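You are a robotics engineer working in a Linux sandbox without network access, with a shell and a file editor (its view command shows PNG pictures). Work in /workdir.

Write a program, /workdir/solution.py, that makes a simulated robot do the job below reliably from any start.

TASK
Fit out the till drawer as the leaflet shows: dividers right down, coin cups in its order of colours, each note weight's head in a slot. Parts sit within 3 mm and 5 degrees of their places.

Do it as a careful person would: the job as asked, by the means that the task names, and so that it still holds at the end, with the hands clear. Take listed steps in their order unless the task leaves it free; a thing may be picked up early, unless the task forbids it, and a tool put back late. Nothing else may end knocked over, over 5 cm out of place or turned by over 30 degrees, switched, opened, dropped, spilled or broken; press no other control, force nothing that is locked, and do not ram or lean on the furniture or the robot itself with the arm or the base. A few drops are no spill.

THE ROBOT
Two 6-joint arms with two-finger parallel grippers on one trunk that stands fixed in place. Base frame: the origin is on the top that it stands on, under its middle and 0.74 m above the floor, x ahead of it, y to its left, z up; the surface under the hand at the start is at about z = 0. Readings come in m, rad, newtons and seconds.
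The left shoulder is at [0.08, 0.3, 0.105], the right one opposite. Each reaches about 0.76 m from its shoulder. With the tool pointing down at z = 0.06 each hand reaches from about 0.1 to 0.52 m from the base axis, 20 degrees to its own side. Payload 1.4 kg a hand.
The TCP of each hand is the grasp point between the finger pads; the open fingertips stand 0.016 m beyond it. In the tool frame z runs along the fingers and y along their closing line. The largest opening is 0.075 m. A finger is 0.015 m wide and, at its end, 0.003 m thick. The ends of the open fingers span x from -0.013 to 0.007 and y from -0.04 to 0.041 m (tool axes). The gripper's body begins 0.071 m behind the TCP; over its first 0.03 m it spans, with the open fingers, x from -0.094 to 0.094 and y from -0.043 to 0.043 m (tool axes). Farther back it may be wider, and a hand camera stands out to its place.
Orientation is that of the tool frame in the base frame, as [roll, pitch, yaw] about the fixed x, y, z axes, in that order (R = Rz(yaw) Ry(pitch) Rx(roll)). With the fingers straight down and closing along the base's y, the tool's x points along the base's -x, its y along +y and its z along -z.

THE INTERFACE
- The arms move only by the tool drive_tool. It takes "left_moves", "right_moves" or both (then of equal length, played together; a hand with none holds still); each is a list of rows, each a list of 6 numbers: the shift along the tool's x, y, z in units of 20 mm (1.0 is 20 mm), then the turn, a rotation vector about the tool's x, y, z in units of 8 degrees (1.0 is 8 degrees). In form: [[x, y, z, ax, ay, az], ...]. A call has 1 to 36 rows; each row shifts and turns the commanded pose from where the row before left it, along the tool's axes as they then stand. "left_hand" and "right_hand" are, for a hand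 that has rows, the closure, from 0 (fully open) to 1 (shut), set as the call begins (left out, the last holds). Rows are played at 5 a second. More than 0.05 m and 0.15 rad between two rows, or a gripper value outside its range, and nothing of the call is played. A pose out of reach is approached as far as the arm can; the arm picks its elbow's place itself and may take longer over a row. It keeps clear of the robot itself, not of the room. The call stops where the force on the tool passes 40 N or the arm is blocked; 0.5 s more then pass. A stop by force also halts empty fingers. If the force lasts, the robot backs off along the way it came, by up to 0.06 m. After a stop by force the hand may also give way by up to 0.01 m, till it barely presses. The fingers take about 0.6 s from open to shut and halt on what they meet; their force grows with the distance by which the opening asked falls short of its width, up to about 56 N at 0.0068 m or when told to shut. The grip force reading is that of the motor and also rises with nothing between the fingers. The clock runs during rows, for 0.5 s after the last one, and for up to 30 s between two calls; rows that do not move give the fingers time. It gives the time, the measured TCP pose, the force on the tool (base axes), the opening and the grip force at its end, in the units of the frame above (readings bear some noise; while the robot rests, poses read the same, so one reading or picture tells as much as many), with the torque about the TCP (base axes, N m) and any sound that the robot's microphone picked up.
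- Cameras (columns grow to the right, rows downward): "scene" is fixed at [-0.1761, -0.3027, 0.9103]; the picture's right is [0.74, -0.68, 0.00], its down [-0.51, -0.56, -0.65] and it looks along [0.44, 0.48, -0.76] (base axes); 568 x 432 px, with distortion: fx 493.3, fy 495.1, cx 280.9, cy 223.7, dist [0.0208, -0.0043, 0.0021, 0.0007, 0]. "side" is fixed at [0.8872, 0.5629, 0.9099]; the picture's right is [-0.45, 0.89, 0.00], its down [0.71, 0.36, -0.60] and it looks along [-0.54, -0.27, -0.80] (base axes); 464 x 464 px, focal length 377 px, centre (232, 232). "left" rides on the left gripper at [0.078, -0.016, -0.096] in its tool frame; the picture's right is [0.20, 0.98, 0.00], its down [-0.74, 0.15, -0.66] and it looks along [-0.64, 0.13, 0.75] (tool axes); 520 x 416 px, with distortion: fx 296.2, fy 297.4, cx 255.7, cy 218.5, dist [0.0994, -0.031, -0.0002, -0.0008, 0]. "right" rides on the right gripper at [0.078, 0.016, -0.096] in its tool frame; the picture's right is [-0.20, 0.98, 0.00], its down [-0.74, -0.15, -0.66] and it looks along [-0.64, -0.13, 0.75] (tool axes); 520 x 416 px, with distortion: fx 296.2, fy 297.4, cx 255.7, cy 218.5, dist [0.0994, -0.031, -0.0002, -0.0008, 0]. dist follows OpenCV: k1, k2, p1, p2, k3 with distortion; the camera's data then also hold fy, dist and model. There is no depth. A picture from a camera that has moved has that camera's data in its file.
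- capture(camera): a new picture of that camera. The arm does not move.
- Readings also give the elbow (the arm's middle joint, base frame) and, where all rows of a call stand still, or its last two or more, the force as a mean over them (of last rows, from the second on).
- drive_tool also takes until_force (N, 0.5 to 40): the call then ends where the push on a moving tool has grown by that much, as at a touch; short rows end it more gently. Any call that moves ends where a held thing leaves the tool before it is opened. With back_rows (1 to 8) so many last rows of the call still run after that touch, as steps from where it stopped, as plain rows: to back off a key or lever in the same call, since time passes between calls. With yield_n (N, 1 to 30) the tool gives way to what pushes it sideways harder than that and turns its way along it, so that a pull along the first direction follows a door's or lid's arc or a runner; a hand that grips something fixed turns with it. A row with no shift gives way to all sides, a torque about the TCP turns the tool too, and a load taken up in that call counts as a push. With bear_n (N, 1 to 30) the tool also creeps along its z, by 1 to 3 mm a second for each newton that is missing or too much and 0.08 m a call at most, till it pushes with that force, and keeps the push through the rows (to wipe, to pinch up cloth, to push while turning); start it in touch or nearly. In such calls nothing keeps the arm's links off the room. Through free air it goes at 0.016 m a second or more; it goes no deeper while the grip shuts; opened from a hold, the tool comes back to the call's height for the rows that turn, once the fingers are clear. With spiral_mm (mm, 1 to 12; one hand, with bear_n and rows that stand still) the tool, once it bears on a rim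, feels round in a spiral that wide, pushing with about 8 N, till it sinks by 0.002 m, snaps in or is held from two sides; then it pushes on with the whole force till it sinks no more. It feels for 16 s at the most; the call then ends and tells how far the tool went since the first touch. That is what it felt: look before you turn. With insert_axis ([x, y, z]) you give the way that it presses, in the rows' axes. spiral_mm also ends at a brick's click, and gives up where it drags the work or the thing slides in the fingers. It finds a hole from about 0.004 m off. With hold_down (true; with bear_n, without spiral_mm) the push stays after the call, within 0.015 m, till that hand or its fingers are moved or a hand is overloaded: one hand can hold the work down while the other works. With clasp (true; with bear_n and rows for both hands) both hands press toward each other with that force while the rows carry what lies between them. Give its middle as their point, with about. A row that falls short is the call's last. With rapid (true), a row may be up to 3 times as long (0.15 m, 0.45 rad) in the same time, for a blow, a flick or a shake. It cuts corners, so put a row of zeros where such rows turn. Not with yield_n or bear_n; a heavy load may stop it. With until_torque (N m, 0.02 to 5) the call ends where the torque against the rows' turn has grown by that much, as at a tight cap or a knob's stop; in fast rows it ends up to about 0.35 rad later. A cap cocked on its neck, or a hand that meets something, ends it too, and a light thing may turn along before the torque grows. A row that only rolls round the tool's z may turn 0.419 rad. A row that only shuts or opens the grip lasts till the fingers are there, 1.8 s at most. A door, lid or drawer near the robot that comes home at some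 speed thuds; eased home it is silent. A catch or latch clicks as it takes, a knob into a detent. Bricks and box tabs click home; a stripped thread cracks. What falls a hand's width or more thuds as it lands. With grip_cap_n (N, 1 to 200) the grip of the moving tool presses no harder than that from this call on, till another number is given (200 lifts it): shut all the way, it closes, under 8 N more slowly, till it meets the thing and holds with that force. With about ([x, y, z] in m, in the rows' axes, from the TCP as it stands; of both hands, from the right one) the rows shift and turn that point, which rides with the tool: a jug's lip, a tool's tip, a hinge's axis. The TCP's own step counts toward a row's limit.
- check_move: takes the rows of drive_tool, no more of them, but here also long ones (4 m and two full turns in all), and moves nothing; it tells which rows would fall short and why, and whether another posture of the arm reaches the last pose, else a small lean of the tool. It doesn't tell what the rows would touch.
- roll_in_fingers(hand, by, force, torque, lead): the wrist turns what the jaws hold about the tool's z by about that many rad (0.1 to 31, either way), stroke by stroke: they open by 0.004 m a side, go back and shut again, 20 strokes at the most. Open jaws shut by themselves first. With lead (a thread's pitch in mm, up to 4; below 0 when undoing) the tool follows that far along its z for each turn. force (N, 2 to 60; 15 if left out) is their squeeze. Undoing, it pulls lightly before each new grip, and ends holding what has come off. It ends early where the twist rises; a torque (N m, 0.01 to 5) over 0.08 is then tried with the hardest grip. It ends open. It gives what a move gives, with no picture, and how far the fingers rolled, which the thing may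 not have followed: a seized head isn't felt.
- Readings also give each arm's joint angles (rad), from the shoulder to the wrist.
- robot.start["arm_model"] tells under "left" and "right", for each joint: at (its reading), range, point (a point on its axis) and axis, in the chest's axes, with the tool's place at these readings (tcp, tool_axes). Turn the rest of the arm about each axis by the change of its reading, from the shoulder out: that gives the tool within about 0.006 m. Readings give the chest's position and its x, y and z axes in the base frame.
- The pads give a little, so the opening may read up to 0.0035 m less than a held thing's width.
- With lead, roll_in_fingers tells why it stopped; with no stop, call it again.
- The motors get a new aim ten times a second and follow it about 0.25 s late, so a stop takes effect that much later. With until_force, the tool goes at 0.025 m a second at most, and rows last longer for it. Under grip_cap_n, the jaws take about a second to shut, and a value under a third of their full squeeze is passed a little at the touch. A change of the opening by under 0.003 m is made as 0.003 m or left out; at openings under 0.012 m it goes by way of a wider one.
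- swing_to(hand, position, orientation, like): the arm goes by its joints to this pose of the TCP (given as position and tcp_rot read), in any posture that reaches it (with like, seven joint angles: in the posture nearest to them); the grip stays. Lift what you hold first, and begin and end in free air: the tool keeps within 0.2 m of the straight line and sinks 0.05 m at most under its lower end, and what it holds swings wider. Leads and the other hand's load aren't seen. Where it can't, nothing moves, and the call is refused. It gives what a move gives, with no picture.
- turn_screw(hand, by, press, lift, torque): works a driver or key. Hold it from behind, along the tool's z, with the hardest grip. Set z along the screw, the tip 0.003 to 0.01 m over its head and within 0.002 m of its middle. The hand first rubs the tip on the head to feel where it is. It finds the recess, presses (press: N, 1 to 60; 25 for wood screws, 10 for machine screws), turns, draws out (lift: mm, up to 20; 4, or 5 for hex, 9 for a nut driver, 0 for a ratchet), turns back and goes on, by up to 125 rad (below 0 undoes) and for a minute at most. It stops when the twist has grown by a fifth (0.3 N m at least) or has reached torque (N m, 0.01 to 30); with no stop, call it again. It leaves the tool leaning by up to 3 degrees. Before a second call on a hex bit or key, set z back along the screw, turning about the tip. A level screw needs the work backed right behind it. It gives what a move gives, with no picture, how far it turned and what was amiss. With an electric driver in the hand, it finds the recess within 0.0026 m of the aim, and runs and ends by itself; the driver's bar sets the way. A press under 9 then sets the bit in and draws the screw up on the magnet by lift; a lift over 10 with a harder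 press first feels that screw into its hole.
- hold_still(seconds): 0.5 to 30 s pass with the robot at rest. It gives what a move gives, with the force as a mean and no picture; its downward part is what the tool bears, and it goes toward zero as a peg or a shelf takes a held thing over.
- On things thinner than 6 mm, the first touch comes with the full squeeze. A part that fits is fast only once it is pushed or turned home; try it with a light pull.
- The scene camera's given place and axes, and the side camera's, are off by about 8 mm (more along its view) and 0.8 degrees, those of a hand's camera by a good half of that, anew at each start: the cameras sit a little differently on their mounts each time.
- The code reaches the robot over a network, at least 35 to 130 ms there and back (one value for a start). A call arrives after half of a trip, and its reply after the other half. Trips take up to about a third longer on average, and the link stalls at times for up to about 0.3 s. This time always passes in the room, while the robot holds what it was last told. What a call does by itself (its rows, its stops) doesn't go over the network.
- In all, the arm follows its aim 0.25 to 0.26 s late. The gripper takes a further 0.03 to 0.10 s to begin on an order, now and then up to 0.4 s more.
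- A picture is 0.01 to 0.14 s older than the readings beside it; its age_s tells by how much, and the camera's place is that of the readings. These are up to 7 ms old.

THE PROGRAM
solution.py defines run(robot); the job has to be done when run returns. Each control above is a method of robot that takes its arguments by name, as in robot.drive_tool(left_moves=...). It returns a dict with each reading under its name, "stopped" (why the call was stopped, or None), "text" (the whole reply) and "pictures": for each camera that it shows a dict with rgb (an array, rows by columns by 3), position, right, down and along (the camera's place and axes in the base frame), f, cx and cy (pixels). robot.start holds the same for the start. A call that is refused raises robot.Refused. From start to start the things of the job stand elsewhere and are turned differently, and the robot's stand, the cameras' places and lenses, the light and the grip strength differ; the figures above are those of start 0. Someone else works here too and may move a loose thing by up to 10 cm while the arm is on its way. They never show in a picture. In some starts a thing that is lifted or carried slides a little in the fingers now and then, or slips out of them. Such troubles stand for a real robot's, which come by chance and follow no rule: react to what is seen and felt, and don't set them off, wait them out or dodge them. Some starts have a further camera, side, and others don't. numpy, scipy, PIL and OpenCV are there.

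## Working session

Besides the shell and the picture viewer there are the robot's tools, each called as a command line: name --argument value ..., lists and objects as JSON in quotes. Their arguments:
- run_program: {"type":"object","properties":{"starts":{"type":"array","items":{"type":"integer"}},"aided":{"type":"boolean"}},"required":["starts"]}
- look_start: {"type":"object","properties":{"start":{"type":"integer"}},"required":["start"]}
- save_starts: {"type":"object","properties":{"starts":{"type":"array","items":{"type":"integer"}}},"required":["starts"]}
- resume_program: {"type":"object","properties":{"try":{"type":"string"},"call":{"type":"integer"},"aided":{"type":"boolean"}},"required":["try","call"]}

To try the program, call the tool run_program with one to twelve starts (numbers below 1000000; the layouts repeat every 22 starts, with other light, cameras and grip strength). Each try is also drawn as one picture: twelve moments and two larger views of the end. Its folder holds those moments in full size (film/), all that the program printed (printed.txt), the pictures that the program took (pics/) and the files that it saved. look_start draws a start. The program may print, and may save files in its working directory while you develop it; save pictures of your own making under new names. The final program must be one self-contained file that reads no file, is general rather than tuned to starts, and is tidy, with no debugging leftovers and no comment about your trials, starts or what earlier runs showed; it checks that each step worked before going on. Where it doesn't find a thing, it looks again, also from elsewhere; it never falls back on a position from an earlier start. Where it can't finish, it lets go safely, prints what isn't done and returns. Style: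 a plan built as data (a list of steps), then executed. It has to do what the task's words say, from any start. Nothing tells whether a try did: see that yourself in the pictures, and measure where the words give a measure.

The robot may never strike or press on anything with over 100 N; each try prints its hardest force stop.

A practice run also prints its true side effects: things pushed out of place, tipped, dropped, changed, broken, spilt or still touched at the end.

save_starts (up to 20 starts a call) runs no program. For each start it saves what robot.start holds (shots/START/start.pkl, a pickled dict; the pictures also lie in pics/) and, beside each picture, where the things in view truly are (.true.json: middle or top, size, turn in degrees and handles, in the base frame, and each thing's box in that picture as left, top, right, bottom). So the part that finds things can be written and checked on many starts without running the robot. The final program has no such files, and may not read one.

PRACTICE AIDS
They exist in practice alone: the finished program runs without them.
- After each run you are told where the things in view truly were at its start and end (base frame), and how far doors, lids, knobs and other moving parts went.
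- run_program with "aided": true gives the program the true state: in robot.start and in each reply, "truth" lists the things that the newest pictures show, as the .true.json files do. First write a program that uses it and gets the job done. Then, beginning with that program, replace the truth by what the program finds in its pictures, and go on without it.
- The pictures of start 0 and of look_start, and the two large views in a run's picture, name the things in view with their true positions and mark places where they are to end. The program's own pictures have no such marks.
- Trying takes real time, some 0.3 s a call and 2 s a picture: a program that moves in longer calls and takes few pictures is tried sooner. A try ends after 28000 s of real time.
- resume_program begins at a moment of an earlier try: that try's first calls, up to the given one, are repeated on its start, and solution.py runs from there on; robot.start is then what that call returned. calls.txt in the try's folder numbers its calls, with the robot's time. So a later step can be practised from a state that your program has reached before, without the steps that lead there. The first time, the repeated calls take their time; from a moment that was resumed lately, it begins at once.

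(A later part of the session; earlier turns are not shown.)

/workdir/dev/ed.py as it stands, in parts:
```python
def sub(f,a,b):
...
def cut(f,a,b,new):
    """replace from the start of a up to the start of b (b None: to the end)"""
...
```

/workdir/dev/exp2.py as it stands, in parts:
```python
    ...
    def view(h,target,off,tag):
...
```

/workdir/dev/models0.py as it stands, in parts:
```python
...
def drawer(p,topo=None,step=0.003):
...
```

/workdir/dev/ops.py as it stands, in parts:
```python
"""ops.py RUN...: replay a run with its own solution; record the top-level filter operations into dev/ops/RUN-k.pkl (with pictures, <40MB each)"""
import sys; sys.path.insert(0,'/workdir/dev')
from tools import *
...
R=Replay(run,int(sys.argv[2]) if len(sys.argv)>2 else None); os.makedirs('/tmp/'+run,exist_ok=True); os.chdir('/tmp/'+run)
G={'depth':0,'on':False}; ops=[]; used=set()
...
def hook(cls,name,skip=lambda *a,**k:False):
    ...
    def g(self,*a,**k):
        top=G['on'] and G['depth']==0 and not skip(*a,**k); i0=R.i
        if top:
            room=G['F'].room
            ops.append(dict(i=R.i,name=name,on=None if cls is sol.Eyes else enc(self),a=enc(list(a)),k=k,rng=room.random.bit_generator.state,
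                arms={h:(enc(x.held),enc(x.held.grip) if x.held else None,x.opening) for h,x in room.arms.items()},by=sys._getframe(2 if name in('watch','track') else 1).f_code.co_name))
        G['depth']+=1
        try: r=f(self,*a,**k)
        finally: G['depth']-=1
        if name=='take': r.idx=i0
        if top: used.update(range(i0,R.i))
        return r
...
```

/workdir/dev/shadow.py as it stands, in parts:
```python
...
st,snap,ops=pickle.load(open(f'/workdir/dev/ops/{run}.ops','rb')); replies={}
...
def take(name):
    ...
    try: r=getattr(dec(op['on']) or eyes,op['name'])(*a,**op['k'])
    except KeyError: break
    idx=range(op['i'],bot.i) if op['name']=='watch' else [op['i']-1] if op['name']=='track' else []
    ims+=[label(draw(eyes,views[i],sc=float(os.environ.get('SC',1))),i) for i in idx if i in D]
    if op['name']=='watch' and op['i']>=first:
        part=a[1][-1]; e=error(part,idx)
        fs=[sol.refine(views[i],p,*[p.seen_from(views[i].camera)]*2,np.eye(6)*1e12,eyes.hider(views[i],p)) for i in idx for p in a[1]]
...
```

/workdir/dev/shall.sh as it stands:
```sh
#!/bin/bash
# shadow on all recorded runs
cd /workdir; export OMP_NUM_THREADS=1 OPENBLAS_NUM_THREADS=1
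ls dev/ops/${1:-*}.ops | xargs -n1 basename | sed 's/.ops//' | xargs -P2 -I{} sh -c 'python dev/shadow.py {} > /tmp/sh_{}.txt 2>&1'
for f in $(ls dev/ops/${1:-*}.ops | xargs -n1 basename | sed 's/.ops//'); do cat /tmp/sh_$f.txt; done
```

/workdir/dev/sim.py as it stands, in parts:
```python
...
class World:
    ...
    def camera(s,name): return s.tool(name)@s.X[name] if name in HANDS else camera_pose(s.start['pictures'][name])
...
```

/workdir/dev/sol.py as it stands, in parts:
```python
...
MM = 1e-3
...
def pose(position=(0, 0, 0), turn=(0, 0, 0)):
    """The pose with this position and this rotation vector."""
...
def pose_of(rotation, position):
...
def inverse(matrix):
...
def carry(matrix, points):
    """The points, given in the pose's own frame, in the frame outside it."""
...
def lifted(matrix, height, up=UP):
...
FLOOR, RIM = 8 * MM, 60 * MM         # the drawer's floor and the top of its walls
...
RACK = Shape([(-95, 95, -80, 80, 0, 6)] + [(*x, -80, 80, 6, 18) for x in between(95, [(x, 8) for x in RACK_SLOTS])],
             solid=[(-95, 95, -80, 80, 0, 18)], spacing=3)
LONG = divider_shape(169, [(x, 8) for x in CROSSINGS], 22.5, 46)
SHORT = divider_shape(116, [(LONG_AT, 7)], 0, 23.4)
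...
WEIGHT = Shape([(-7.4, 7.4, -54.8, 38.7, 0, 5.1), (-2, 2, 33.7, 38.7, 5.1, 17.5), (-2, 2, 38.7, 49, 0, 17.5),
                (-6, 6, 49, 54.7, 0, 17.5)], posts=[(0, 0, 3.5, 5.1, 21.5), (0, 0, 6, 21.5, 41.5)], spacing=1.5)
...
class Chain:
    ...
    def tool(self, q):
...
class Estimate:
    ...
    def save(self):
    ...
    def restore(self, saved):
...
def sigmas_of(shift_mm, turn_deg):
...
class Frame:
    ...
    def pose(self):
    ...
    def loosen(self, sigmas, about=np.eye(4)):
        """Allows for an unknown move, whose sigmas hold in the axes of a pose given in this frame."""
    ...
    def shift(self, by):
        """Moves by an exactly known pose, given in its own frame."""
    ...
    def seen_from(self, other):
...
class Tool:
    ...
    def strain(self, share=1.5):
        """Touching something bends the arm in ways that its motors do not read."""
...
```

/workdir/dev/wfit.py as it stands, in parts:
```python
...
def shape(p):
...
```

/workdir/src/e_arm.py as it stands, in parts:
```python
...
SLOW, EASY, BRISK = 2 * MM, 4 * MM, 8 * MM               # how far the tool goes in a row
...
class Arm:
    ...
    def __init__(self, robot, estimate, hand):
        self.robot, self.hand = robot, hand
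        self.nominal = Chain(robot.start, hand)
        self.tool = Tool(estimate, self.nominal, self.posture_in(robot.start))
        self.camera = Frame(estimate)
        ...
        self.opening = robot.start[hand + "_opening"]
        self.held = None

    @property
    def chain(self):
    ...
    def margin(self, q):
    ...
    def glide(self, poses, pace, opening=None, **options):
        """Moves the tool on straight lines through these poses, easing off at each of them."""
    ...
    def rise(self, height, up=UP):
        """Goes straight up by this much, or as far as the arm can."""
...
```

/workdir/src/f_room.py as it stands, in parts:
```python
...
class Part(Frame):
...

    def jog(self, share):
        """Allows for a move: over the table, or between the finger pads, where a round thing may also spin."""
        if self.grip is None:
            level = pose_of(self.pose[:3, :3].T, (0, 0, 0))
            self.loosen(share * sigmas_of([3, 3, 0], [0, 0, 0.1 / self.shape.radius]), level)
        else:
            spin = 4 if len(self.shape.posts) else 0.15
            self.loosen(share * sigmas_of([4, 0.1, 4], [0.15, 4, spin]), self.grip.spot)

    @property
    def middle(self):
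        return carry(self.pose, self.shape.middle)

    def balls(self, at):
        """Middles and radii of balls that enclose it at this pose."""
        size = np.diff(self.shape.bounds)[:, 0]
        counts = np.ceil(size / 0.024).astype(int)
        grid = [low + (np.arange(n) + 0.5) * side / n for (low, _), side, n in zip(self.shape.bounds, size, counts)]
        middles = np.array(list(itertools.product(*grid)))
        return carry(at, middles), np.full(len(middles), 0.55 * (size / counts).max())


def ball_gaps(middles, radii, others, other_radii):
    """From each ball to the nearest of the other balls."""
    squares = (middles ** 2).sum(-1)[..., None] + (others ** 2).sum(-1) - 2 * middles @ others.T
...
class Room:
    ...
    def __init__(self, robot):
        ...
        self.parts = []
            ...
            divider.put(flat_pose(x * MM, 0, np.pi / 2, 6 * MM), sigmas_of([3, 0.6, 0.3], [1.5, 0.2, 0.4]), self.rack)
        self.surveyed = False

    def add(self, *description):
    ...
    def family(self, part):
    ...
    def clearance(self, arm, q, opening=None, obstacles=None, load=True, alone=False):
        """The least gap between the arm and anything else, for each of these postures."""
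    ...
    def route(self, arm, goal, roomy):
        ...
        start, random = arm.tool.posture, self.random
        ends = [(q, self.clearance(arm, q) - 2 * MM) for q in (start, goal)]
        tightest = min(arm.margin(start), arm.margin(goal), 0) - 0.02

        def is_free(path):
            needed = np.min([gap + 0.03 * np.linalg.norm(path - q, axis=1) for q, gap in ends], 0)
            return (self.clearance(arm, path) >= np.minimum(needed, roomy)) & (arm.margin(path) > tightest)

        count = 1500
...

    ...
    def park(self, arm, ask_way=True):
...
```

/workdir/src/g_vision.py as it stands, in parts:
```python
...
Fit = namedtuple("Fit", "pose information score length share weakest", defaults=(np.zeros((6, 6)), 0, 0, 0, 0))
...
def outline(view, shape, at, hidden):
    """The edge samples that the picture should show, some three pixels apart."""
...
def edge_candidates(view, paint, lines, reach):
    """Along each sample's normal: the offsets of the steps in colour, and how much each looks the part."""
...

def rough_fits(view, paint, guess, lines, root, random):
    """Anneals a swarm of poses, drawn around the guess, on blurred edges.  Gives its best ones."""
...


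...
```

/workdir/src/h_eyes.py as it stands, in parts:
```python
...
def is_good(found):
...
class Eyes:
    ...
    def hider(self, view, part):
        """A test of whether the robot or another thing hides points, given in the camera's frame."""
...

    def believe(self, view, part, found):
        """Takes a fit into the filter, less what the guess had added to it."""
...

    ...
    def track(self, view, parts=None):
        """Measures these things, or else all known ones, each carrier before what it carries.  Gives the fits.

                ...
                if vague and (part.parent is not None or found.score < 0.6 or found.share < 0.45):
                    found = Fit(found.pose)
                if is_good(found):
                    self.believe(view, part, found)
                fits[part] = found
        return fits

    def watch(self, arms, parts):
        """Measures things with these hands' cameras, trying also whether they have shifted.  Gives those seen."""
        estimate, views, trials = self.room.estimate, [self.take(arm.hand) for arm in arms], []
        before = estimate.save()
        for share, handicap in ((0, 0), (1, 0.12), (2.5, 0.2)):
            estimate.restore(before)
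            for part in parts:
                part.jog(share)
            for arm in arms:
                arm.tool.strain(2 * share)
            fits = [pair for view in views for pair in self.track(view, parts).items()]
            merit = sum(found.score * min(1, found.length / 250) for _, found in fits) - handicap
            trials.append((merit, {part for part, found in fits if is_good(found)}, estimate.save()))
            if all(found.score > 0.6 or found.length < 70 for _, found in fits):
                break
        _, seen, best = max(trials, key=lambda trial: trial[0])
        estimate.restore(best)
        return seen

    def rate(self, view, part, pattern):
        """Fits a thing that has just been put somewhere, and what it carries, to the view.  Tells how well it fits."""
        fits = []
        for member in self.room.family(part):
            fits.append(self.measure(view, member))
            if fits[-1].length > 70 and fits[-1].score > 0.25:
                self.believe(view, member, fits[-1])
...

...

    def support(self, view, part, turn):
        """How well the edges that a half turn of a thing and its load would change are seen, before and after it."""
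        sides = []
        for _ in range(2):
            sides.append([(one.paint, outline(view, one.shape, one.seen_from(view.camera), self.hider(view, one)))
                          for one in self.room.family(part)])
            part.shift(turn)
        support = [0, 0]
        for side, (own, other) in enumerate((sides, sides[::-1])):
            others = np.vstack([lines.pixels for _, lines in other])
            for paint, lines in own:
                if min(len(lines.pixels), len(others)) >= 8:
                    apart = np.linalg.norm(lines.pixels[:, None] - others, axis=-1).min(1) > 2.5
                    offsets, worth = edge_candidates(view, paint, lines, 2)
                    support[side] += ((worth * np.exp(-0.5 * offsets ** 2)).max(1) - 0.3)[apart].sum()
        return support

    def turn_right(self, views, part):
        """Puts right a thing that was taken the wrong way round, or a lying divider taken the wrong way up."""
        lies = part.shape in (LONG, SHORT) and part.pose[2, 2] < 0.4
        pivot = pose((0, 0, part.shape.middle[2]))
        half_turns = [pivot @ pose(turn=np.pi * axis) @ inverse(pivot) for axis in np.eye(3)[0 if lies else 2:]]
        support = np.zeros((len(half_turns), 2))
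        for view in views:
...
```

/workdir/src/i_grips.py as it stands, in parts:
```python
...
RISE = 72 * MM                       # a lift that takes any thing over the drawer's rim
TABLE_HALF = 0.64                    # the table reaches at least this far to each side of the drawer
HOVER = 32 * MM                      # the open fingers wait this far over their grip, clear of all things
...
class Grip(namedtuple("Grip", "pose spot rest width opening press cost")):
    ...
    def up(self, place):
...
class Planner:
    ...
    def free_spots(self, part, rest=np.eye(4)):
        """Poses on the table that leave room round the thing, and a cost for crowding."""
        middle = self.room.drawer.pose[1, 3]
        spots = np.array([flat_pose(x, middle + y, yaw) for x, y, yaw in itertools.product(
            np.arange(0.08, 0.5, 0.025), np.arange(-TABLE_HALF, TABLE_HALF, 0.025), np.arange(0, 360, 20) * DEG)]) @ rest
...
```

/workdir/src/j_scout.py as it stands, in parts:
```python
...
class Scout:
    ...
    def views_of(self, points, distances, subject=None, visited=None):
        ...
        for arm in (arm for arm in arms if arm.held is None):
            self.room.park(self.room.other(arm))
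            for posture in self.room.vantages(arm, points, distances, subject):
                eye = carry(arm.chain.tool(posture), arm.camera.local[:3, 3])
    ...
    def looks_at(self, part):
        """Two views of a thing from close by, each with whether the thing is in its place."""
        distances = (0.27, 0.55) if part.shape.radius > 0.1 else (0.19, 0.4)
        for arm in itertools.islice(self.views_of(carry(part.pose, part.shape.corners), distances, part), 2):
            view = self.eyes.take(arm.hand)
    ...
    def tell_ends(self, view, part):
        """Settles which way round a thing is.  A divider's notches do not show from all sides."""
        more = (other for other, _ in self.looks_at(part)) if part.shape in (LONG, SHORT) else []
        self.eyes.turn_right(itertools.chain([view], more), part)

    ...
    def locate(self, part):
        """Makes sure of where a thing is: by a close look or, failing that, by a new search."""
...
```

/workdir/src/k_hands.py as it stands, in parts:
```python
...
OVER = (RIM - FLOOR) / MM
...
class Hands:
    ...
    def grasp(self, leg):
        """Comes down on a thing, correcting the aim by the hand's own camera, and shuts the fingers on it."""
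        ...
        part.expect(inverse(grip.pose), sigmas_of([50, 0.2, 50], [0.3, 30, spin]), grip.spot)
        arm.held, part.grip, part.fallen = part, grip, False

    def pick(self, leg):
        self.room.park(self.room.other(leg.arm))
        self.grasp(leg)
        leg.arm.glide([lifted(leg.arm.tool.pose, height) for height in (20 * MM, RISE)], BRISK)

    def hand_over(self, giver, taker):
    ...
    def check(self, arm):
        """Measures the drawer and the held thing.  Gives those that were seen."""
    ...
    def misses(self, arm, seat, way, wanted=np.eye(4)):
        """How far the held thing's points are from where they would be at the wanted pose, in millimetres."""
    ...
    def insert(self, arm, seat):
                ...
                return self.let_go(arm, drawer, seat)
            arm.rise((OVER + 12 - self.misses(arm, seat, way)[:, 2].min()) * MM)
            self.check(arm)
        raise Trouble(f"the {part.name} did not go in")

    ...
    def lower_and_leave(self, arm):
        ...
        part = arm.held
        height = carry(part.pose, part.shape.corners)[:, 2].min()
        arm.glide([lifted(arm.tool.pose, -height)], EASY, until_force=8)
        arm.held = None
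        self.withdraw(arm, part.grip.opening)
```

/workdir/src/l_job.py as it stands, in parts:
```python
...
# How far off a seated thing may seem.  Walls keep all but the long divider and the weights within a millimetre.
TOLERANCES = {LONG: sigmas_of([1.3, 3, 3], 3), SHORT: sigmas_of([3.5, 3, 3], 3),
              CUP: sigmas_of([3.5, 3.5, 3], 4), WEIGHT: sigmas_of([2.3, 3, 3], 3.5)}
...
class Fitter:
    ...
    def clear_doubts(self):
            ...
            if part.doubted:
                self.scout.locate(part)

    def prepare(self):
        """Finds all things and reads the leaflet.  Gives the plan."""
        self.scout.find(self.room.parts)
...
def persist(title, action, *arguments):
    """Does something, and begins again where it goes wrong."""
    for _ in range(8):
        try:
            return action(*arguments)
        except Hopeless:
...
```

```bash
cd /workdir; cat > /tmp/e2.py <<'EOF'
import sys; sys.path.insert(0,'/workdir/dev')
from ed import *
sub('src/g_vision.py','''def rough_fits(''','''def edge_matches(view, paint, lines):
    """How well each sample lies on a fitting edge, from 0 to 1."""
    if len(lines.pixels) == 0:
        return np.zeros(0)
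    offsets, worth = edge_candidates(view, paint, lines, 2)
    return (worth * np.exp(-0.5 * offsets ** 2)).max(1)


def rough_fits(''')
sub('src/h_eyes.py','''                    found = Fit(found.pose)
                if is_good''','''                    found = Fit(found.pose)
                if part.paint == "brass":         # it mirrors what is around it, which dulls its edges
                    found = found._replace(score=1.3 * found.score)
                if is_good''')
cut('src/h_eyes.py','    def watch(self','    def rate(self','''    def watch(self, arms, parts):
        """Measures things with these hands' cameras.  Gives those that are seen.

        Where they fit badly, it tries whether they have shifted, or a camera sits otherwise to its fingers.
        """
        estimate, views, trials = self.room.estimate, [self.take(arm.hand) for arm in arms], []
        before = estimate.save()
        for share, camera_mm, handicap in ((0, 0, 0), (1, 0, 0.12), (2.5, 3, 0.2)):
            estimate.restore(before)
            for part in parts:
                part.jog(share)
            for arm in arms:
                arm.tool.strain(2 * share)
                arm.camera.loosen(sigmas_of(camera_mm if arm.held else 0, 0))
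            fits = [pair for view in views for pair in self.track(view, parts).items()]
            matches = [edge_matches(view, part.paint, self.outline(view, part)) for view in views for part in parts]
            merit = sum(some.sum() / max(len(some), 80) for some in matches) - handicap
            trials.append((merit, {part for part, found in fits if is_good(found)}, estimate.save()))
            if all(found.score > 0.6 or found.length < 70 for _, found in fits):
                break
        _, seen, best = max(trials, key=lambda trial: trial[0])
        estimate.restore(best)
        return seen

''')
sub('src/h_eyes.py','''    def believe(self''','''    def outline(self, view, part):
        return outline(view, part.shape, part.seen_from(view.camera), self.hider(view, part))

    def believe(self''')
cut('src/h_eyes.py','    def support(self','        support = np.zeros((len(half','''    def support(self, view, part, turn):
        """How well the edges that a half turn of a thing and its load would change are seen, before and after it."""
        sides = []
        for _ in range(2):
            sides.append([(member.paint, self.outline(view, member)) for member in self.room.family(part)])
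            part.shift(turn)
        support = [0, 0]
        for side, (own, other) in enumerate((sides, sides[::-1])):
            others = np.vstack([lines.pixels for _, lines in other])
            for paint, lines in own:
                apart = (np.linalg.norm(lines.pixels[:, None] - others, axis=-1) > 2.5).all(1)
                support[side] += (edge_matches(view, paint, lines) - 0.3)[apart].sum()
        return support

    def turn_right(self, views, part):
        """Puts right a thing that was taken the wrong way round or, if it seems tipped, the wrong way up."""
        axes = np.eye(3)[0 if part.tipped and part.shape is not WEIGHT else 2:]
        pivot = pose((0, 0, part.shape.middle[2]))
        half_turns = [pivot @ pose(turn=np.pi * axis) @ inverse(pivot) for axis in axes]
''')
sub('src/j_scout.py','''        """Settles which way round a thing is.  A divider's notches do not show from all sides."""
        more = (other for other, _ in self.looks_at(part)) if part.shape in (LONG, SHORT) else []
''','''        """Settles which way round a thing is.  Notches, or a tipped cup's opening, do not show from all sides."""
        more = (other for other, _ in self.looks_at(part)) if part.shape is SHORT or part.tipped else []
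''')
cut('src/f_room.py','    def jog(self','    def balls(self, at','''    def jog(self, share):
        """Allows for a move: over the table, leaning in the rack, or between the pads, where a round thing may spin."""
        if self.grip is None:
            level = pose_of(self.pose[:3, :3].T, (0, 0, 0))
            self.loosen(share * sigmas_of([3, 3, 0], [0, 0, 0.1 / self.shape.radius]), level)
            if isinstance(self.parent, Part) and self.parent.shape is RACK:
                self.loosen(share * sigmas_of(0, [3, 0, 0]))
        else:
            spin = 4 if len(self.shape.posts) else 0.15
            self.loosen(share * sigmas_of([4, 0.1, 4], [0.15, 4, spin]), self.grip.spot)

    @property
    def middle(self):
        return carry(self.pose, self.shape.middle)

    @property
    def corners(self):
        return carry(self.pose, self.shape.corners)

    @property
    def tipped(self):
        return self.pose[2, 2] < 0.4

''')
sub('src/j_scout.py','carry(part.pose, part.shape.corners), distances','part.corners, distances')
sub('src/f_room.py','''            needed = np.min([gap + 0.03 * np.linalg.norm(path - q, axis=1) for q, gap in ends], 0)
            return (self.clearance(arm, path) >= np.minimum(needed, roomy)) & (arm.margin(path) > tightest)
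''','''            """Near its ends the way may be as tight as they are, but it has to get out of touch at once."""
            away = np.linalg.norm(path[:, None] - ends, axis=-1)
            needed = np.maximum(gaps + 0.03 * away, np.minimum(gaps + 10 * roomy * away, -2 * MM)).min(1)
            return (self.clearance(arm, path) >= np.minimum(needed, roomy)) & (arm.margin(path) > tightest)
''')
sub('src/f_room.py','''        ends = [(q, self.clearance(arm, q) - 2 * MM) for q in (start, goal)]
        tightest = min(arm.margin(start), arm.margin(goal), 0) - 0.02
''','''        ends = np.array([start, goal])
        gaps, tightest = self.clearance(arm, ends) - 2 * MM, min(*arm.margin(ends), 0) - 0.02
''')
sub('src/f_room.py','''        self.surveyed = False
''','''        self.surveyed, self.table_middle = False, 0.0
''')
sub('src/i_grips.py','''        middle = self.room.drawer.pose[1, 3]
''','''        middle = self.room.table_middle
''')
sub('src/i_grips.py','to each side of the drawer','to each side of the drawer\'s first place')
sub('src/l_job.py','''            self.scout.locate(part)
        return plan
''','''            self.scout.locate(part)
        self.room.table_middle = self.room.drawer.middle[1]
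        return plan
''')
sub('src/e_arm.py','''        self.held = None

    @property''','''        self.held, self.has_gripped = None, False

    @property''')
sub('src/k_hands.py','''        arm.held, part.grip, part.fallen = part, grip, False

    def pick(self, leg):
        self.room.park(self.room.other(leg.arm))
        self.grasp(leg)
        leg.arm.glide([lifted(leg.arm.tool.pose, height) for height in (20 * MM, RISE)], BRISK)
''','''        if not arm.has_gripped:                 # only a held thing shows where the fingers are to the camera
            arm.camera.loosen(sigmas_of(3, 0))
        arm.held, arm.has_gripped, part.grip, part.fallen = part, True, grip, False

    def pick(self, leg):
        from_drawer = leg.part.parent is self.room.drawer
        self.room.park(self.room.other(leg.arm))
        self.grasp(leg)
        leg.arm.glide([lifted(leg.arm.tool.pose, height) for height in (20 * MM, RISE)], BRISK)
        if from_drawer:
            self.lift_clear(leg.arm)

    def lift_clear(self, arm):
        """Raises the held thing till all of it is seen to be over the drawer's rim; it may turn as it comes free."""
        for _ in range(4):
            self.check(arm)
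            short_by = RIM + 12 * MM - arm.held.corners[:, 2].min()
            if short_by < 6 * MM or not arm.rise(short_by):
                return
''')
sub('src/k_hands.py','''            arm.rise((OVER + 12 - self.misses(arm, seat, way)[:, 2].min()) * MM)
            self.check(arm)
''','''            self.lift_clear(arm)
''')
sub('src/k_hands.py','''        height = carry(part.pose, part.shape.corners)[:, 2].min()
        arm.glide([lifted(arm.tool.pose, -height)], EASY, until_force=8)
''','''        arm.glide([lifted(arm.tool.pose, -part.corners[:, 2].min())], EASY, until_force=8)
''')
sub('src/l_job.py','''                self.room.park(self.room.other(arm))
                self.hands.set_down''','''                self.hands.lift_clear(arm)
                self.room.park(self.room.other(arm))
                self.hands.set_down''')
sub('src/l_job.py','''TOLERANCES = {LONG: sigmas_of([1.3, 3, 3], 3), SHORT: sigmas_of([3.5, 3, 3], 3),''','''TOLERANCES = {LONG: sigmas_of([1.3, 5, 3], [6, 1.5, 3]), SHORT: sigmas_of([3.5, 5, 3], [6, 2, 3]),''')
sub('src/l_job.py','''    for _ in range(8):
        try:
            return action''','''    for _ in range(12):
        try:
            return action''')
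sub('dev/shadow.py','''    except KeyError: break
''','''    except KeyError: break
    if op['name']=='attach' and isinstance(a[0],sol.Tool):
        for x in room.arms.values():
            if x.tool is a[0] and not x.has_gripped: x.has_gripped=True; x.camera.loosen(sol.sigmas_of(3,0))
''')
sub('dev/ops.py','''        top=G['on'] and G['depth']==0 and not skip(*a,**k); i0=R.i''','''        top=G['on'] and G['depth']==0 and not skip(*a,**k) and type(self) is not sol.Frame; i0=R.i''')
EOF
python /tmp/e2.py && ./build.sh && dev/shall.sh
```

```text
030_start12 divider  n= 44 rms [0.57 0.52 1.02 0.36] >2mm 0 >3.5 0 scores [77. 64. 71. 69.]
030_start12 cup      n= 16 rms [0.89 0.67 0.46 0.5 ] >2mm 1 >3.5 0 scores [65. 63. 68. 56.]
  unseen 403y/che 585b/che 615r/gra 662r/gra 664r/gra cpu 58
030_start19 divider  n=108 rms [0.97 1.27 0.91 0.36] >2mm 7 >3.5 3 scores [74. 58. 72. 62.]
  unseen 182s/gra cpu 79
030_start5 divider  n= 38 rms [0.59 0.55 0.75 0.2 ] >2mm 0 >3.5 0 scores [70. 63. 65. 60.]
030_start5 cup      n= 27 rms [1.19 0.82 0.56 0.91] >2mm 3 >3.5 2 scores [50. 58. 59. 52.]
030_start5 weight   n= 53 rms [0.94 0.69 0.81 0.96] >2mm 2 >3.5 0 scores [69. 43. 75. 39.]
  unseen 414r/che 478b/che 550y/che cpu 117
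030_start8 divider  n= 60 rms [0.55 0.59 0.55 0.28] >2mm 1 >3.5 0 scores [70. 60. 75. 75.]
030_start8 cup      n= 22 rms [0.3  1.17 0.6  0.4 ] >2mm 4 >3.5 0 scores [51. 66. 65. 60.]
030_start8 weight   n= 40 rms [0.92 0.88 0.9  0.76] >2mm 1 >3.5 1 scores [73. 44. 78. 46.]
  unseen 482b/che 516y/che 554r/che 684n/che 687n/che cpu 94
```

```bash
cd /workdir && ls && wc -l src/* && cat build.sh && ls runs | tail -n 20
```

```text
build.sh
dev
pics
runs
shots
solution.py
src
start0
   121 src/a_geometry.py
   181 src/b_parts.py
   134 src/c_kinematics.py
   155 src/d_estimate.py
   148 src/e_arm.py
   258 src/f_room.py
   304 src/g_vision.py
   238 src/h_eyes.py
   194 src/i_grips.py
   171 src/j_scout.py
   248 src/k_hands.py
   143 src/l_job.py
  2295 total
#!/bin/bash
cd /workdir; cat src/*.py "$@" > solution.py; cp solution.py dev/sol.py
python dev/lint.py
026_start84
026_start85
026_start86
026_start87
026_start88
027_start88
028_start10
028_start13
028_start16
028_start5
029_start13
029_start15
029_start16
029_start2
029_start5
029_start8
030_start12
030_start19
030_start5
030_start8
```

```bash
cd /workdir && cat src/a_geometry.py src/b_parts.py src/c_kinematics.py
```

```text
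"""Fit out the till drawer: dividers, coin cups and note weights, as the leaflet shows.

The arms are soft and their readings are off by degrees, so all fine work is guided by the
hand cameras.  Edge models of the parts are fitted to every picture, and one Kalman filter
keeps the poses of the parts, the errors of the arms and the places of the cameras.
Lengths are in metres and angles in radians; poses are 4 x 4 matrices.
"""
import contextlib
import copy
import itertools
from collections import namedtuple

import cv2
import numpy as np
from scipy.spatial.transform import Rotation

MM = 1e-3
DEG = np.pi / 180
UP = (0, 0, 1)
HANDS = ("left", "right")


class Trouble(Exception):
    """A step did not work."""


class Hopeless(Trouble):
    """A step did not work, and trying again will not help."""


# ---------------------------------------------------------------- poses

def pose(position=(0, 0, 0), turn=(0, 0, 0)):
    """The pose with this position and this rotation vector."""
    matrix = np.eye(4)
    matrix[:3, :3] = cv2.Rodrigues(np.array(turn, float))[0]
    matrix[:3, 3] = position
    return matrix


def flat_pose(x, y, yaw=0.0, z=0.0):
    return pose((x, y, z), (0, 0, yaw))


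def pose_of(rotation, position):
    matrix = np.eye(4)
    matrix[:3, :3] = Rotation.from_matrix(rotation).as_matrix()
    matrix[:3, 3] = position
    return matrix


def inverse(matrix):
    out = np.zeros_like(matrix)
    back = np.swapaxes(matrix[..., :3, :3], -1, -2)
    out[..., :3, :3] = back
    out[..., :3, 3] = -(back @ matrix[..., :3, 3:])[..., 0]
    out[..., 3, 3] = 1
    return out


def carry(matrix, points):
    """The points, given in the pose's own frame, in the frame outside it."""
    return np.asarray(points) @ matrix[:3, :3].T + matrix[:3, 3]


def from_twist(twist):
    return pose(twist[:3], twist[3:])


def to_twist(matrix):
    return np.r_[matrix[:3, 3], Rotation.from_matrix(matrix[:3, :3]).as_rotvec()]


def is_near(first, second, tolerance):
    return (np.abs(to_twist(inverse(first) @ second)) < tolerance).all()


def adjoint(matrix):
    """Takes a small shift and turn from the pose's own frame to the frame outside it."""
    out = np.zeros((6, 6))
    out[:3, :3] = out[3:, 3:] = matrix[:3, :3]
    out[:3, 3:] = np.cross(matrix[:3, 3], matrix[:3, :3].T).T
    return out


def turns(axis, angles):
    """Rotation matrices about one coordinate axis, for an array of angles."""
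    angles = np.asarray(angles, float)
    out = np.zeros(angles.shape + (3, 3))
    i, j = (axis + 1) % 3, (axis + 2) % 3
    out[..., axis, axis] = 1
    out[..., i, i] = out[..., j, j] = np.cos(angles)
    out[..., j, i] = np.sin(angles)
    out[..., i, j] = -np.sin(angles)
    return out


def yaw_of(matrix):
    return np.arctan2(matrix[1, 0], matrix[0, 0])


def wrap(angle):
    return (angle + np.pi) % (2 * np.pi) - np.pi


def unit(vector):
    return vector / (np.linalg.norm(vector, axis=-1, keepdims=True) + 1e-12)


def lifted(matrix, height, up=UP):
    out = np.array(matrix)
    out[..., :3, 3] += np.multiply(height, up)
    return out


def in_batches(function, items, size):
    """The function's values for an array of items, worked out a few at a time to save memory."""
    return np.concatenate([function(items[first:first + size]) for first in range(0, max(len(items), 1), size)])


HALF_TURN = flat_pose(0, 0, np.pi)


# ---------------------------------------------------------------- the things of the job

Edges = namedtuple("Edges", "points ways faces length")


class Shape:
    """A body made of boxes and upright posts, given in millimetres, with samples of its edges.

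    A box is (x0, x1, y0, y1, z0, z1) and a post (x, y, radius, z0, z1).  Each edge sample has
    a point, the edge's direction, and the ways that lead from it over its two faces.  The solid
    is a coarser set of boxes to keep clear of; the patches are boxes for each of its paints.  Other
    things may stand on its floor, which then does not hide their lower edges.
    """

    def __init__(self, boxes, posts=(), solid=None, patches=None, spacing=2.0, floor=-1.0):
        self.floor = floor
        self.boxes = np.array(boxes, float).reshape(-1, 3, 2) * MM
        self.posts = np.array(posts, float).reshape(-1, 5) * MM
        around = [[(x - r, x + r), (y - r, y + r), (z0, z1)] for x, y, r, z0, z1 in self.posts]
        self.solid = np.array(list(self.boxes) + around) if solid is None else np.reshape(solid, (-1, 3, 2)) * MM
        self.patches = [np.reshape(patch, (-1, 3, 2)) * MM for patch in patches or [boxes]]
        self.bounds = np.stack([self.solid[..., 0].min(0), self.solid[..., 1].max(0)], -1)
        self.corners = np.array(list(itertools.product(*self.bounds)))
        self.middle = self.bounds.mean(1)
        self.radius = np.linalg.norm(self.corners[0] - self.middle)
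        self.sharp = self.sample_edges(spacing * MM)
        self.levers = np.sqrt(self.sharp.points.var(0).sum() - self.sharp.points.var(0))      # about each axis

    def holds(self, points):
        spans = points[:, None, :, None] - self.boxes
        return ((spans[..., 0] > 0) & (spans[..., 1] < 0)).all(2).any(1)

    def sample_edges(self, spacing):
        """Samples the edges that stand out, leaving out the seams between boxes."""
        rows = []
        for box, axis, i, j in itertools.product(self.boxes, range(3), (0, 1), (0, 1)):
            way, first, second = np.eye(3)[[axis, (axis + 1) % 3, (axis + 2) % 3]]
            size = box[axis, 1] - box[axis, 0]
            count = max(1, round(size / spacing))
            points = (np.outer(box[axis, 0] + (np.arange(count) + 0.5) * size / count, way)
                      + first * box[:, i] + second * box[:, j])
            filled = sum(self.holds(points + 0.2 * MM * (a * first + b * second)).astype(int)
                         for a in (-1, 1) for b in (-1, 1))
            rows += [np.r_[point, way, first * (1 - 2 * i), second * (1 - 2 * j), size / count]
                     for point in points[filled == 1]]
        rows = np.array(rows)
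        return Edges(rows[:, :3], rows[:, 3:6], rows[:, 6:12].reshape(-1, 2, 3), rows[:, 12])

    def edges(self, eye):
        """The sharp edges, and the outlines of the posts as they are seen from this point."""
        parts = [self.sharp]
        for x, y, radius, low, high in self.posts:
            toward = np.arctan2(eye[1] - y, eye[0] - x)
            count = 10
            share = (np.arange(count) + 0.5) / count
            up = np.tile([0.0, 0.0, 1.0], (count, 1))
            for side in (-1, 1):
                out = turns(2, np.full(count, toward + side * np.pi / 2))[..., 0]
                points = [x, y, 0] + radius * out + up * (low + share * (high - low))[:, None]
                parts.append(Edges(points, up, np.stack([-out, -out], 1), np.full(count, (high - low) / count)))
            rim = turns(2, toward + np.pi * (0.6 + 0.8 * share))
            parts.append(Edges([x, y, high] + (radius - 0.4 * MM) * rim[..., 0], rim[..., 1],
                               np.stack([-rim[..., 0]] * 2, 1), np.full(count, 0.8 * np.pi * radius / count)))
        return Edges(*map(np.concatenate, zip(*parts)))

    def hides(self, eye, points):
        """Whether the body stands between the eye and each point."""
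        rays = points - eye
        reach = np.linalg.norm(rays, axis=1)
        rays = rays / reach[:, None] + 1e-12
        reach = reach - 0.6 * MM
        cuts = (self.boxes - eye[:, None])[None] / rays[:, None, :, None]
        enter = np.minimum(cuts[..., 0], cuts[..., 1]).max(2)
        leave = np.maximum(cuts[..., 0], cuts[..., 1]).min(2)
        hidden = ((leave > enter + 1e-5) & (enter < reach[:, None]) & (leave > 0)).any(1)
        for x, y, radius, low, high in self.posts:
            offset = eye[:2] - (x, y)
            flat, near = (rays[:, :2] ** 2).sum(1), rays[:, :2] @ offset
            square = near ** 2 - flat * (offset @ offset - (radius - 0.5 * MM) ** 2)
            half = np.sqrt(np.maximum(square, 0))
            ends = np.sort((np.array([low, high]) - eye[2]) / rays[:, 2:], 1)
            enter, leave = np.maximum((-near - half) / flat, ends[:, 0]), np.minimum((half - near) / flat, ends[:, 1])
            hidden |= (leave > enter) & (enter < reach) & (leave > 0)
        return hidden

    def distance(self, points):
        """From each point to the body; below zero inside it."""
        solid = self.solid
        beyond = np.abs(points[..., None, :] - solid.mean(2)) - (solid[..., 1] - solid[..., 0]) / 2
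        return (np.linalg.norm(np.maximum(beyond, 0), axis=-1) + np.minimum(beyond.max(-1), 0)).min(-1)


def between(half, gaps):
    """The stretches from -half to half that the gaps, each a (middle, width), leave."""
    ends = [-half] + [middle + side * width / 2 for middle, width in sorted(gaps) for side in (-1, 1)] + [half]
    return list(zip(ends[::2], ends[1::2]))


CROSSINGS = (-84, 0, 84)             # the short dividers' places along the drawer, in mm
BAYS = (-126, -42, 42, 126)          # the middles of the compartments between them
LONG_AT = -43                        # the long divider's place across the drawer
RACK_SLOTS = (-75, -25, 25, 75)
FLOOR, RIM = 8 * MM, 60 * MM         # the drawer's floor and the top of its walls
DIVIDER_HEIGHT = 46 * MM


def drawer_shape():
    """The origin is under the middle of the inside; y runs from the green front to the back."""
    grooves = [(x, 7) for x in CROSSINGS]
    boxes = [(-185, 185, -140, -124, 0, 66), (-177, 177, -124, 134, 0, 8), (-177, 177, -124, -118, 8, 60),
             (-177, 177, 127.5, 134, 8, 60), (-177, -171, -118, 112, 8, 60), (171, 177, -118, 112, 8, 60)]
    boxes += [(*x, -118, -112, 8, 60) for x in between(171, grooves)]
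    boxes += [(*x, *y, 8, 60) for x in ((-171, -165), (165, 171)) for y in between(112, [(LONG_AT, 7)])]
    boxes += [(*x, 112, 118, 8, 60) for x in between(177, grooves + [(x, 7.4) for x in BAYS])]
    boxes += [(*x, 118, 127.5, 8, 60) for x in between(177, [(x, 15.4) for x in BAYS])]
    solid = boxes[:2] + [(-177, 177, -124, -112, 0, 60), (-177, 177, 112, 134, 0, 60), (-177, -165, -124, 134, 0, 60),
                         (165, 177, -124, 134, 0, 60), (-12, 12, -162, -140, 0, 46)]
    return Shape(boxes, solid=solid, patches=[boxes[:1], boxes[1:]], spacing=3, floor=FLOOR)


def divider_shape(half, notches, low, high):
    """Along x, standing on z = 0; the notches are cut between the heights low and high."""
    whole = (high, 46) if low == 0 else (0, low)
    boxes = [(-half, half, -3, 3, *whole)] + [(*x, -3, 3, low, high) for x in between(half, notches)]
    return Shape(boxes, solid=[(-half, half, -3, 3, 0, 46)])


DRAWER = drawer_shape()
RACK = Shape([(-95, 95, -80, 80, 0, 6)] + [(*x, -80, 80, 6, 18) for x in between(95, [(x, 8) for x in RACK_SLOTS])],
             solid=[(-95, 95, -80, 80, 0, 18)], spacing=3)
LONG = divider_shape(169, [(x, 8) for x in CROSSINGS], 22.5, 46)
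SHORT = divider_shape(116, [(LONG_AT, 7)], 0, 23.4)
CUP = Shape([(-38, 38, -32, 32, 0, 3), (-38, 38, -32, -29.4, 3, 38), (-38, 38, 29.4, 32, 3, 38),
             (-38, -35.4, -29.4, 29.4, 3, 38), (35.4, 38, -29.4, 29.4, 3, 38), (-2, 2, -29.4, 29.4, 3, 38)])
WEIGHT = Shape([(-7.4, 7.4, -54.8, 38.7, 0, 5.1), (-2, 2, 33.7, 38.7, 5.1, 17.5), (-2, 2, 38.7, 49, 0, 17.5),
                (-6, 6, 49, 54.7, 0, 17.5)], posts=[(0, 0, 3.5, 5.1, 21.5), (0, 0, 6, 21.5, 41.5)], spacing=1.5)
LEAFLET = Shape([(-210, 210, 0, 1, 0, 298), (64, 188, -0.5, 0, 26, 114)],          # the sheet and its plan view
                solid=[(-212, 212, -4, 4, -12, 302), (-212, 212, 0, 175, -12, 200)], spacing=4,
                patches=[[(x0, x1, -1, -0.6, z0, z1) for x0, x1, z0, z1 in areas] for areas in (
                    [(10, 200, 272, 292), (-200, 200, 141, 151), (-200, -100, 6, 20), (-190, 200, 225, 238)],
                    [(66, 186, 56, 112), (-55, 20, 70, 95), (-175, -122, 178, 200)])])
LEAFLET_LEAN = pose((0, 0, 10 * MM), (-30 * DEG, 0, 0))
PLAN_CUPS = [(x * MM, 0, 40 * MM) for x in (81.7, 111.7, 141.7, 171.7)]            # where the plan shows the cups


def lying(shape, about_x=0, about_y=0):
    """The pose of a thing that is turned by so many degrees and laid on the table."""
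    turned = pose(turn=np.multiply((about_x, about_y, 0), DEG))
    corners = carry(turned, shape.corners)
    return pose(-np.r_[corners[:, :2].mean(0), corners[:, 2].min()]) @ turned


# How a dropped thing may come to rest.
RESTS = {LONG: [lying(LONG, angle) for angle in (0, 45, 90)],
         SHORT: [lying(SHORT, angle) for angle in (0, 45, -45, 90, -90)],
         CUP: [lying(CUP, *roll) for roll in ((0, 0), (90, 0), (0, 90), (180, 0))],
         WEIGHT: [lying(WEIGHT, 0, angle) for angle in (0, 90, -90)]}

# Colours against the table's: a line through (log red/green, log blue/green), its width, and the log brightness.
Paint = namedtuple("Paint", "line width levels")
PAINTS = {
    "table": Paint([(-0.02, 0.03), (0.02, -0.03)], 0.04, (-1.2, 0.6)),
    "wood": Paint([(0.17, -0.28), (0.42, -0.57)], 0.065, (-1.0, 1.2)),
    "green": Paint([(-0.14, -0.22), (0.0, -0.24)], 0.07, (-1.6, 0.4)),
    "walnut": Paint([(0.24, -0.26), (0.43, -0.55)], 0.07, (-2.0, -0.1)),
    "birch": Paint([(0.16, -0.28), (0.24, -0.36)], 0.05, (-0.6, 0.9)),
    "brass": Paint([(0.06, -0.12), (0.12, -0.42), (0.27, -0.65), (0.38, -1.0)], 0.09, (-1.4, 1.5)),
    "red": Paint([(0.5, -0.12), (1.6, -0.45)], 0.14, (-2.6, 0.5)),
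    "yellow": Paint([(0.25, -0.6), (0.33, -1.1), (0.45, -1.9)], 0.1, (-2.0, 0.5)),
    "blue": Paint([(-0.14, 0.24), (-0.6, 0.55)], 0.07, (-2.2, 0.1)),
    "white": Paint([(0.08, -0.1), (0.15, -0.2)], 0.045, (-1.0, 1.2)),
}
CUP_COLOURS = ("red", "yellow", "blue", "white")

# The places in the drawer.
LONG_SEAT = flat_pose(0, LONG_AT * MM, 0, FLOOR)
SHORT_SEATS = [flat_pose(x * MM, 0, np.pi / 2, FLOOR) for x in CROSSINGS]
CUP_SEATS = [flat_pose(x * MM, -79 * MM, 0, FLOOR) for x in BAYS]
WEIGHT_SEATS = [flat_pose(x * MM, 70.9 * MM, 0, FLOOR) for x in BAYS]

# ---------------------------------------------------------------- the arms' kinematics

JOINTS = [0, 1, 3, 4, 5, 6]          # the third of the seven readings is no joint
LINK_MASSES = (1.5, 1.0, 0.5, 0.4, 0.9)
Frames = namedtuple("Frames", "tool points axes link")


class Chain:
    """One arm: base yaw, three pitch joints, wrist yaw and roll.  Works on arrays of postures."""

    def __init__(self, start, hand):
        model = start["arm_model"][hand]
        at = np.array(model["at"])[JOINTS]
        points = np.array(model["point"])[JOINTS] + start["chest position"]
        axes = unit(np.array(model["axis"])[JOINTS])
        self.limits = np.array(model["range"])[JOINTS]
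        self.sense = np.sign(axes[0, 2])
        self.base = np.array([points[0, 0], points[0, 1], points[1, 2]])
        self.reach_out = np.linalg.norm(points[1] - self.base)
        upper, fore = points[2] - points[1], points[3] - points[2]
        self.upper, self.fore = np.linalg.norm(upper), np.linalg.norm(fore)
        self.bend = at[2] - np.arccos(unit(upper) @ unit(fore))
        along = unit(np.cross(axes[4], axes[3])) * self.sense
        self.wrist = (points[4] - points[3]) @ along
        tcp = np.array(model["tcp"]) + start["chest position"]
        self.tip = np.array(model["tool_axes"]) @ (tcp - points[3] - self.wrist * along)
        self.tip[1] = 0
        self.upright = np.eye(3)

    def mounted(self, mount):
        """The same arm with its base at this pose."""
        chain = copy.copy(self)
        chain.base, chain.upright = mount[:3, 3], mount[:3, :3]
        return chain

    def frames(self, q):
        """The tool's pose, a point and the axis of each joint, and the axes of the wrist link."""
        q = np.asarray(q, float)
        heading = self.upright @ turns(2, self.sense * q[..., 0])
        out, across, up = heading[..., 0], heading[..., 1], heading[..., 2]

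        def leaning(angle):
            return np.sin(angle)[..., None] * out + np.cos(angle)[..., None] * up

        shoulder = self.base + self.reach_out * out
        elbow = shoulder + self.upper * leaning(q[..., 1])
        wrist = elbow + self.fore * leaning(q[..., 1] + q[..., 2] - self.bend)
        link = heading @ turns(1, q[..., 1:4].sum(-1))
        centre = wrist + self.wrist * link[..., 2]
        hand = link @ turns(0, self.sense * (q[..., 4] - np.pi / 2)) @ turns(2, self.sense * q[..., 5])
        tool = np.zeros(q.shape[:-1] + (4, 4))
        tool[..., :3, :3], tool[..., :3, 3], tool[..., 3, 3] = hand, centre + hand @ self.tip, 1
        points = np.stack([self.base + 0 * out, shoulder, elbow, wrist, centre, centre], -2)
        axes = np.stack([self.sense * up, across, across, across,
                         self.sense * link[..., 0], self.sense * hand[..., 2]], -2)
        return Frames(tool, points, axes, link)

    def tool(self, q):
        return self.frames(q).tool

    def solve(self, tool):
        """The postures for these tool poses; NaN where the arm is too short."""
        centre = (tool[..., :3, 3] - tool[..., :3, :3] @ self.tip - self.base) @ self.upright
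        yaw = np.arctan2(centre[..., 1], centre[..., 0])
        local = turns(2, -yaw) @ self.upright.T @ tool[..., :3, :3]
        pitch = np.arctan2(local[..., 0, 2], local[..., 2, 2]) % (2 * np.pi)
        out = np.hypot(centre[..., 0], centre[..., 1]) - self.reach_out - self.wrist * np.sin(pitch)
        up = centre[..., 2] - self.wrist * np.cos(pitch)
        cosine = (out ** 2 + up ** 2 - self.upper ** 2 - self.fore ** 2) / (2 * self.upper * self.fore)
        knee = np.where(np.abs(cosine) < 1, np.arccos(np.clip(cosine, -1, 1)), np.nan)
        shoulder = np.arctan2(out, up) - np.arctan2(self.fore * np.sin(knee), self.upper + self.fore * cosine)
        elbow = knee + self.bend
        return np.stack([self.sense * yaw, shoulder, elbow, pitch - shoulder - elbow,
                         np.pi / 2 - self.sense * np.arcsin(np.clip(local[..., 1, 2], -1, 1)),
                         self.sense * np.arctan2(local[..., 1, 0], local[..., 1, 1])], -1)

    def jacobian(self, q):
        """The tool's shift and turn, in its own axes, for a small turn of each joint."""
        frames = self.frames(q)
        back = frames.tool[:3, :3].T
        return np.vstack([back @ np.cross(frames.axes, frames.tool[:3, 3] - frames.points).T,
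                          back @ frames.axes.T])

    def load(self, q):
        """The torque of the arm's own weight on each joint."""
        frames = self.frames(q)
        joints = frames.points
        palm = frames.tool[..., :3, 3] + frames.tool[..., :3, :3] @ np.array([-0.03, 0, -0.1])
        middles = [(joints[..., i, :] + joints[..., i + 1, :]) / 2 for i in (1, 2, 3)]
        torque = np.zeros(np.shape(q))
        for last, (mass, middle) in enumerate(zip(LINK_MASSES, middles + [joints[..., 4, :], palm]), 2):
            moments = np.cross(middle[..., None, :] - joints[..., :last, :], [0, 0, -9.81 * mass])
            torque[..., :last] += (moments * frames.axes[..., :last, :]).sum(-1)
        return torque

    def margin(self, q):
        """How far the postures are from the joints' ends, a straight elbow, and the camera meeting the shoulder."""
        frames = self.frames(q)
        camera = frames.tool[..., :3, :] @ np.array([0.082, 0, -0.104, 1])
        rooms = [np.minimum(q - self.limits[:, 0], self.limits[:, 1] - q).min(-1), (q[..., 2] - self.bend - 0.25) / 2,
                 8 * (np.linalg.norm(camera - frames.points[..., 1, :], axis=-1) - 0.073)]
        return np.nan_to_num(np.min(rooms, 0), nan=-1.0)

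    def balls(self, q, opening):
        """The middles of the balls that enclose the fingers, the hand and the arm."""
        frames = self.frames(q)
        joints, tool = frames.points, frames.tool
        local = HAND_BALLS[:, :3] * [1, -self.sense, 1] + np.outer(HAND_BALLS[:, 4], [0, -self.sense * opening / 2, 0])
        hand = local @ np.swapaxes(tool[..., :3, :3], -1, -2) + tool[..., None, :3, 3]
        base, shoulder, elbow, wrist, centre = (joints[..., i, :] for i in range(5))
        forearm = (frames.link @ turns(1, -np.asarray(q)[..., 3]))[..., 2] * self.fore * np.cos(self.bend)
        motor = centre - 0.085 * frames.link[..., 0]
        ends = np.stack([base * [1, 1, 0], shoulder, elbow, wrist - forearm, wrist, centre, motor], -2)
        link, share = ARM_BALLS[:, 0].astype(int), ARM_BALLS[:, 1:2]
        return np.concatenate([hand, ends[..., link, :] * (1 - share) + ends[..., link + 1, :] * share], -2)


def hand_balls():
    """Rows of x, y, z and radius in the left tool's frame, and the side to which the ball opens."""
    finger = [(13, 3, (-3, 3)), (7, 4, (-8, -2, 4)), (0, 5.5, (-13, -5, 3)), (-10, 8, (-20, -9, 1)),
              (-22, 11, (-28, -14, -1)), (-38, 15, (-44, -24, -4)), (-56, 18, (-78, -54, -30, -6)),
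              (-72, 21, (-76, -44, -12))]
    rows = [(x, side * 0.85 * radius, z, radius, side) for z, radius, xs in finger for x in xs for side in (-1, 1)]
    rows += [(-44, 0, z, 38, 0) for z in (-95, -130, -165)]
    rows += [(0, 0, -120, 18, 0), (25, -5, -125, 18, 0), (50, -10, -122, 18, 0), (82, -17, -104, 30, 0)]
    return np.array(rows, float) * [MM, MM, MM, MM, 1]


HAND_BALLS = hand_balls()
ARM_BALLS = np.array([(link, share, radius) for link, radius, shares in (
    (5, 0.038, [0.5, 1]), (4, 0.042, [0.5, 1]), (3, 0.042, np.linspace(0.2, 1, 5)), (2, 0.05, [0.7]),
    (1, 0.045, np.linspace(1, 0, 6)), (0, 0.05, [0.45])) for share in shares])
BALL_RADII = np.r_[HAND_BALLS[:, 3], ARM_BALLS[:, 2]]
```

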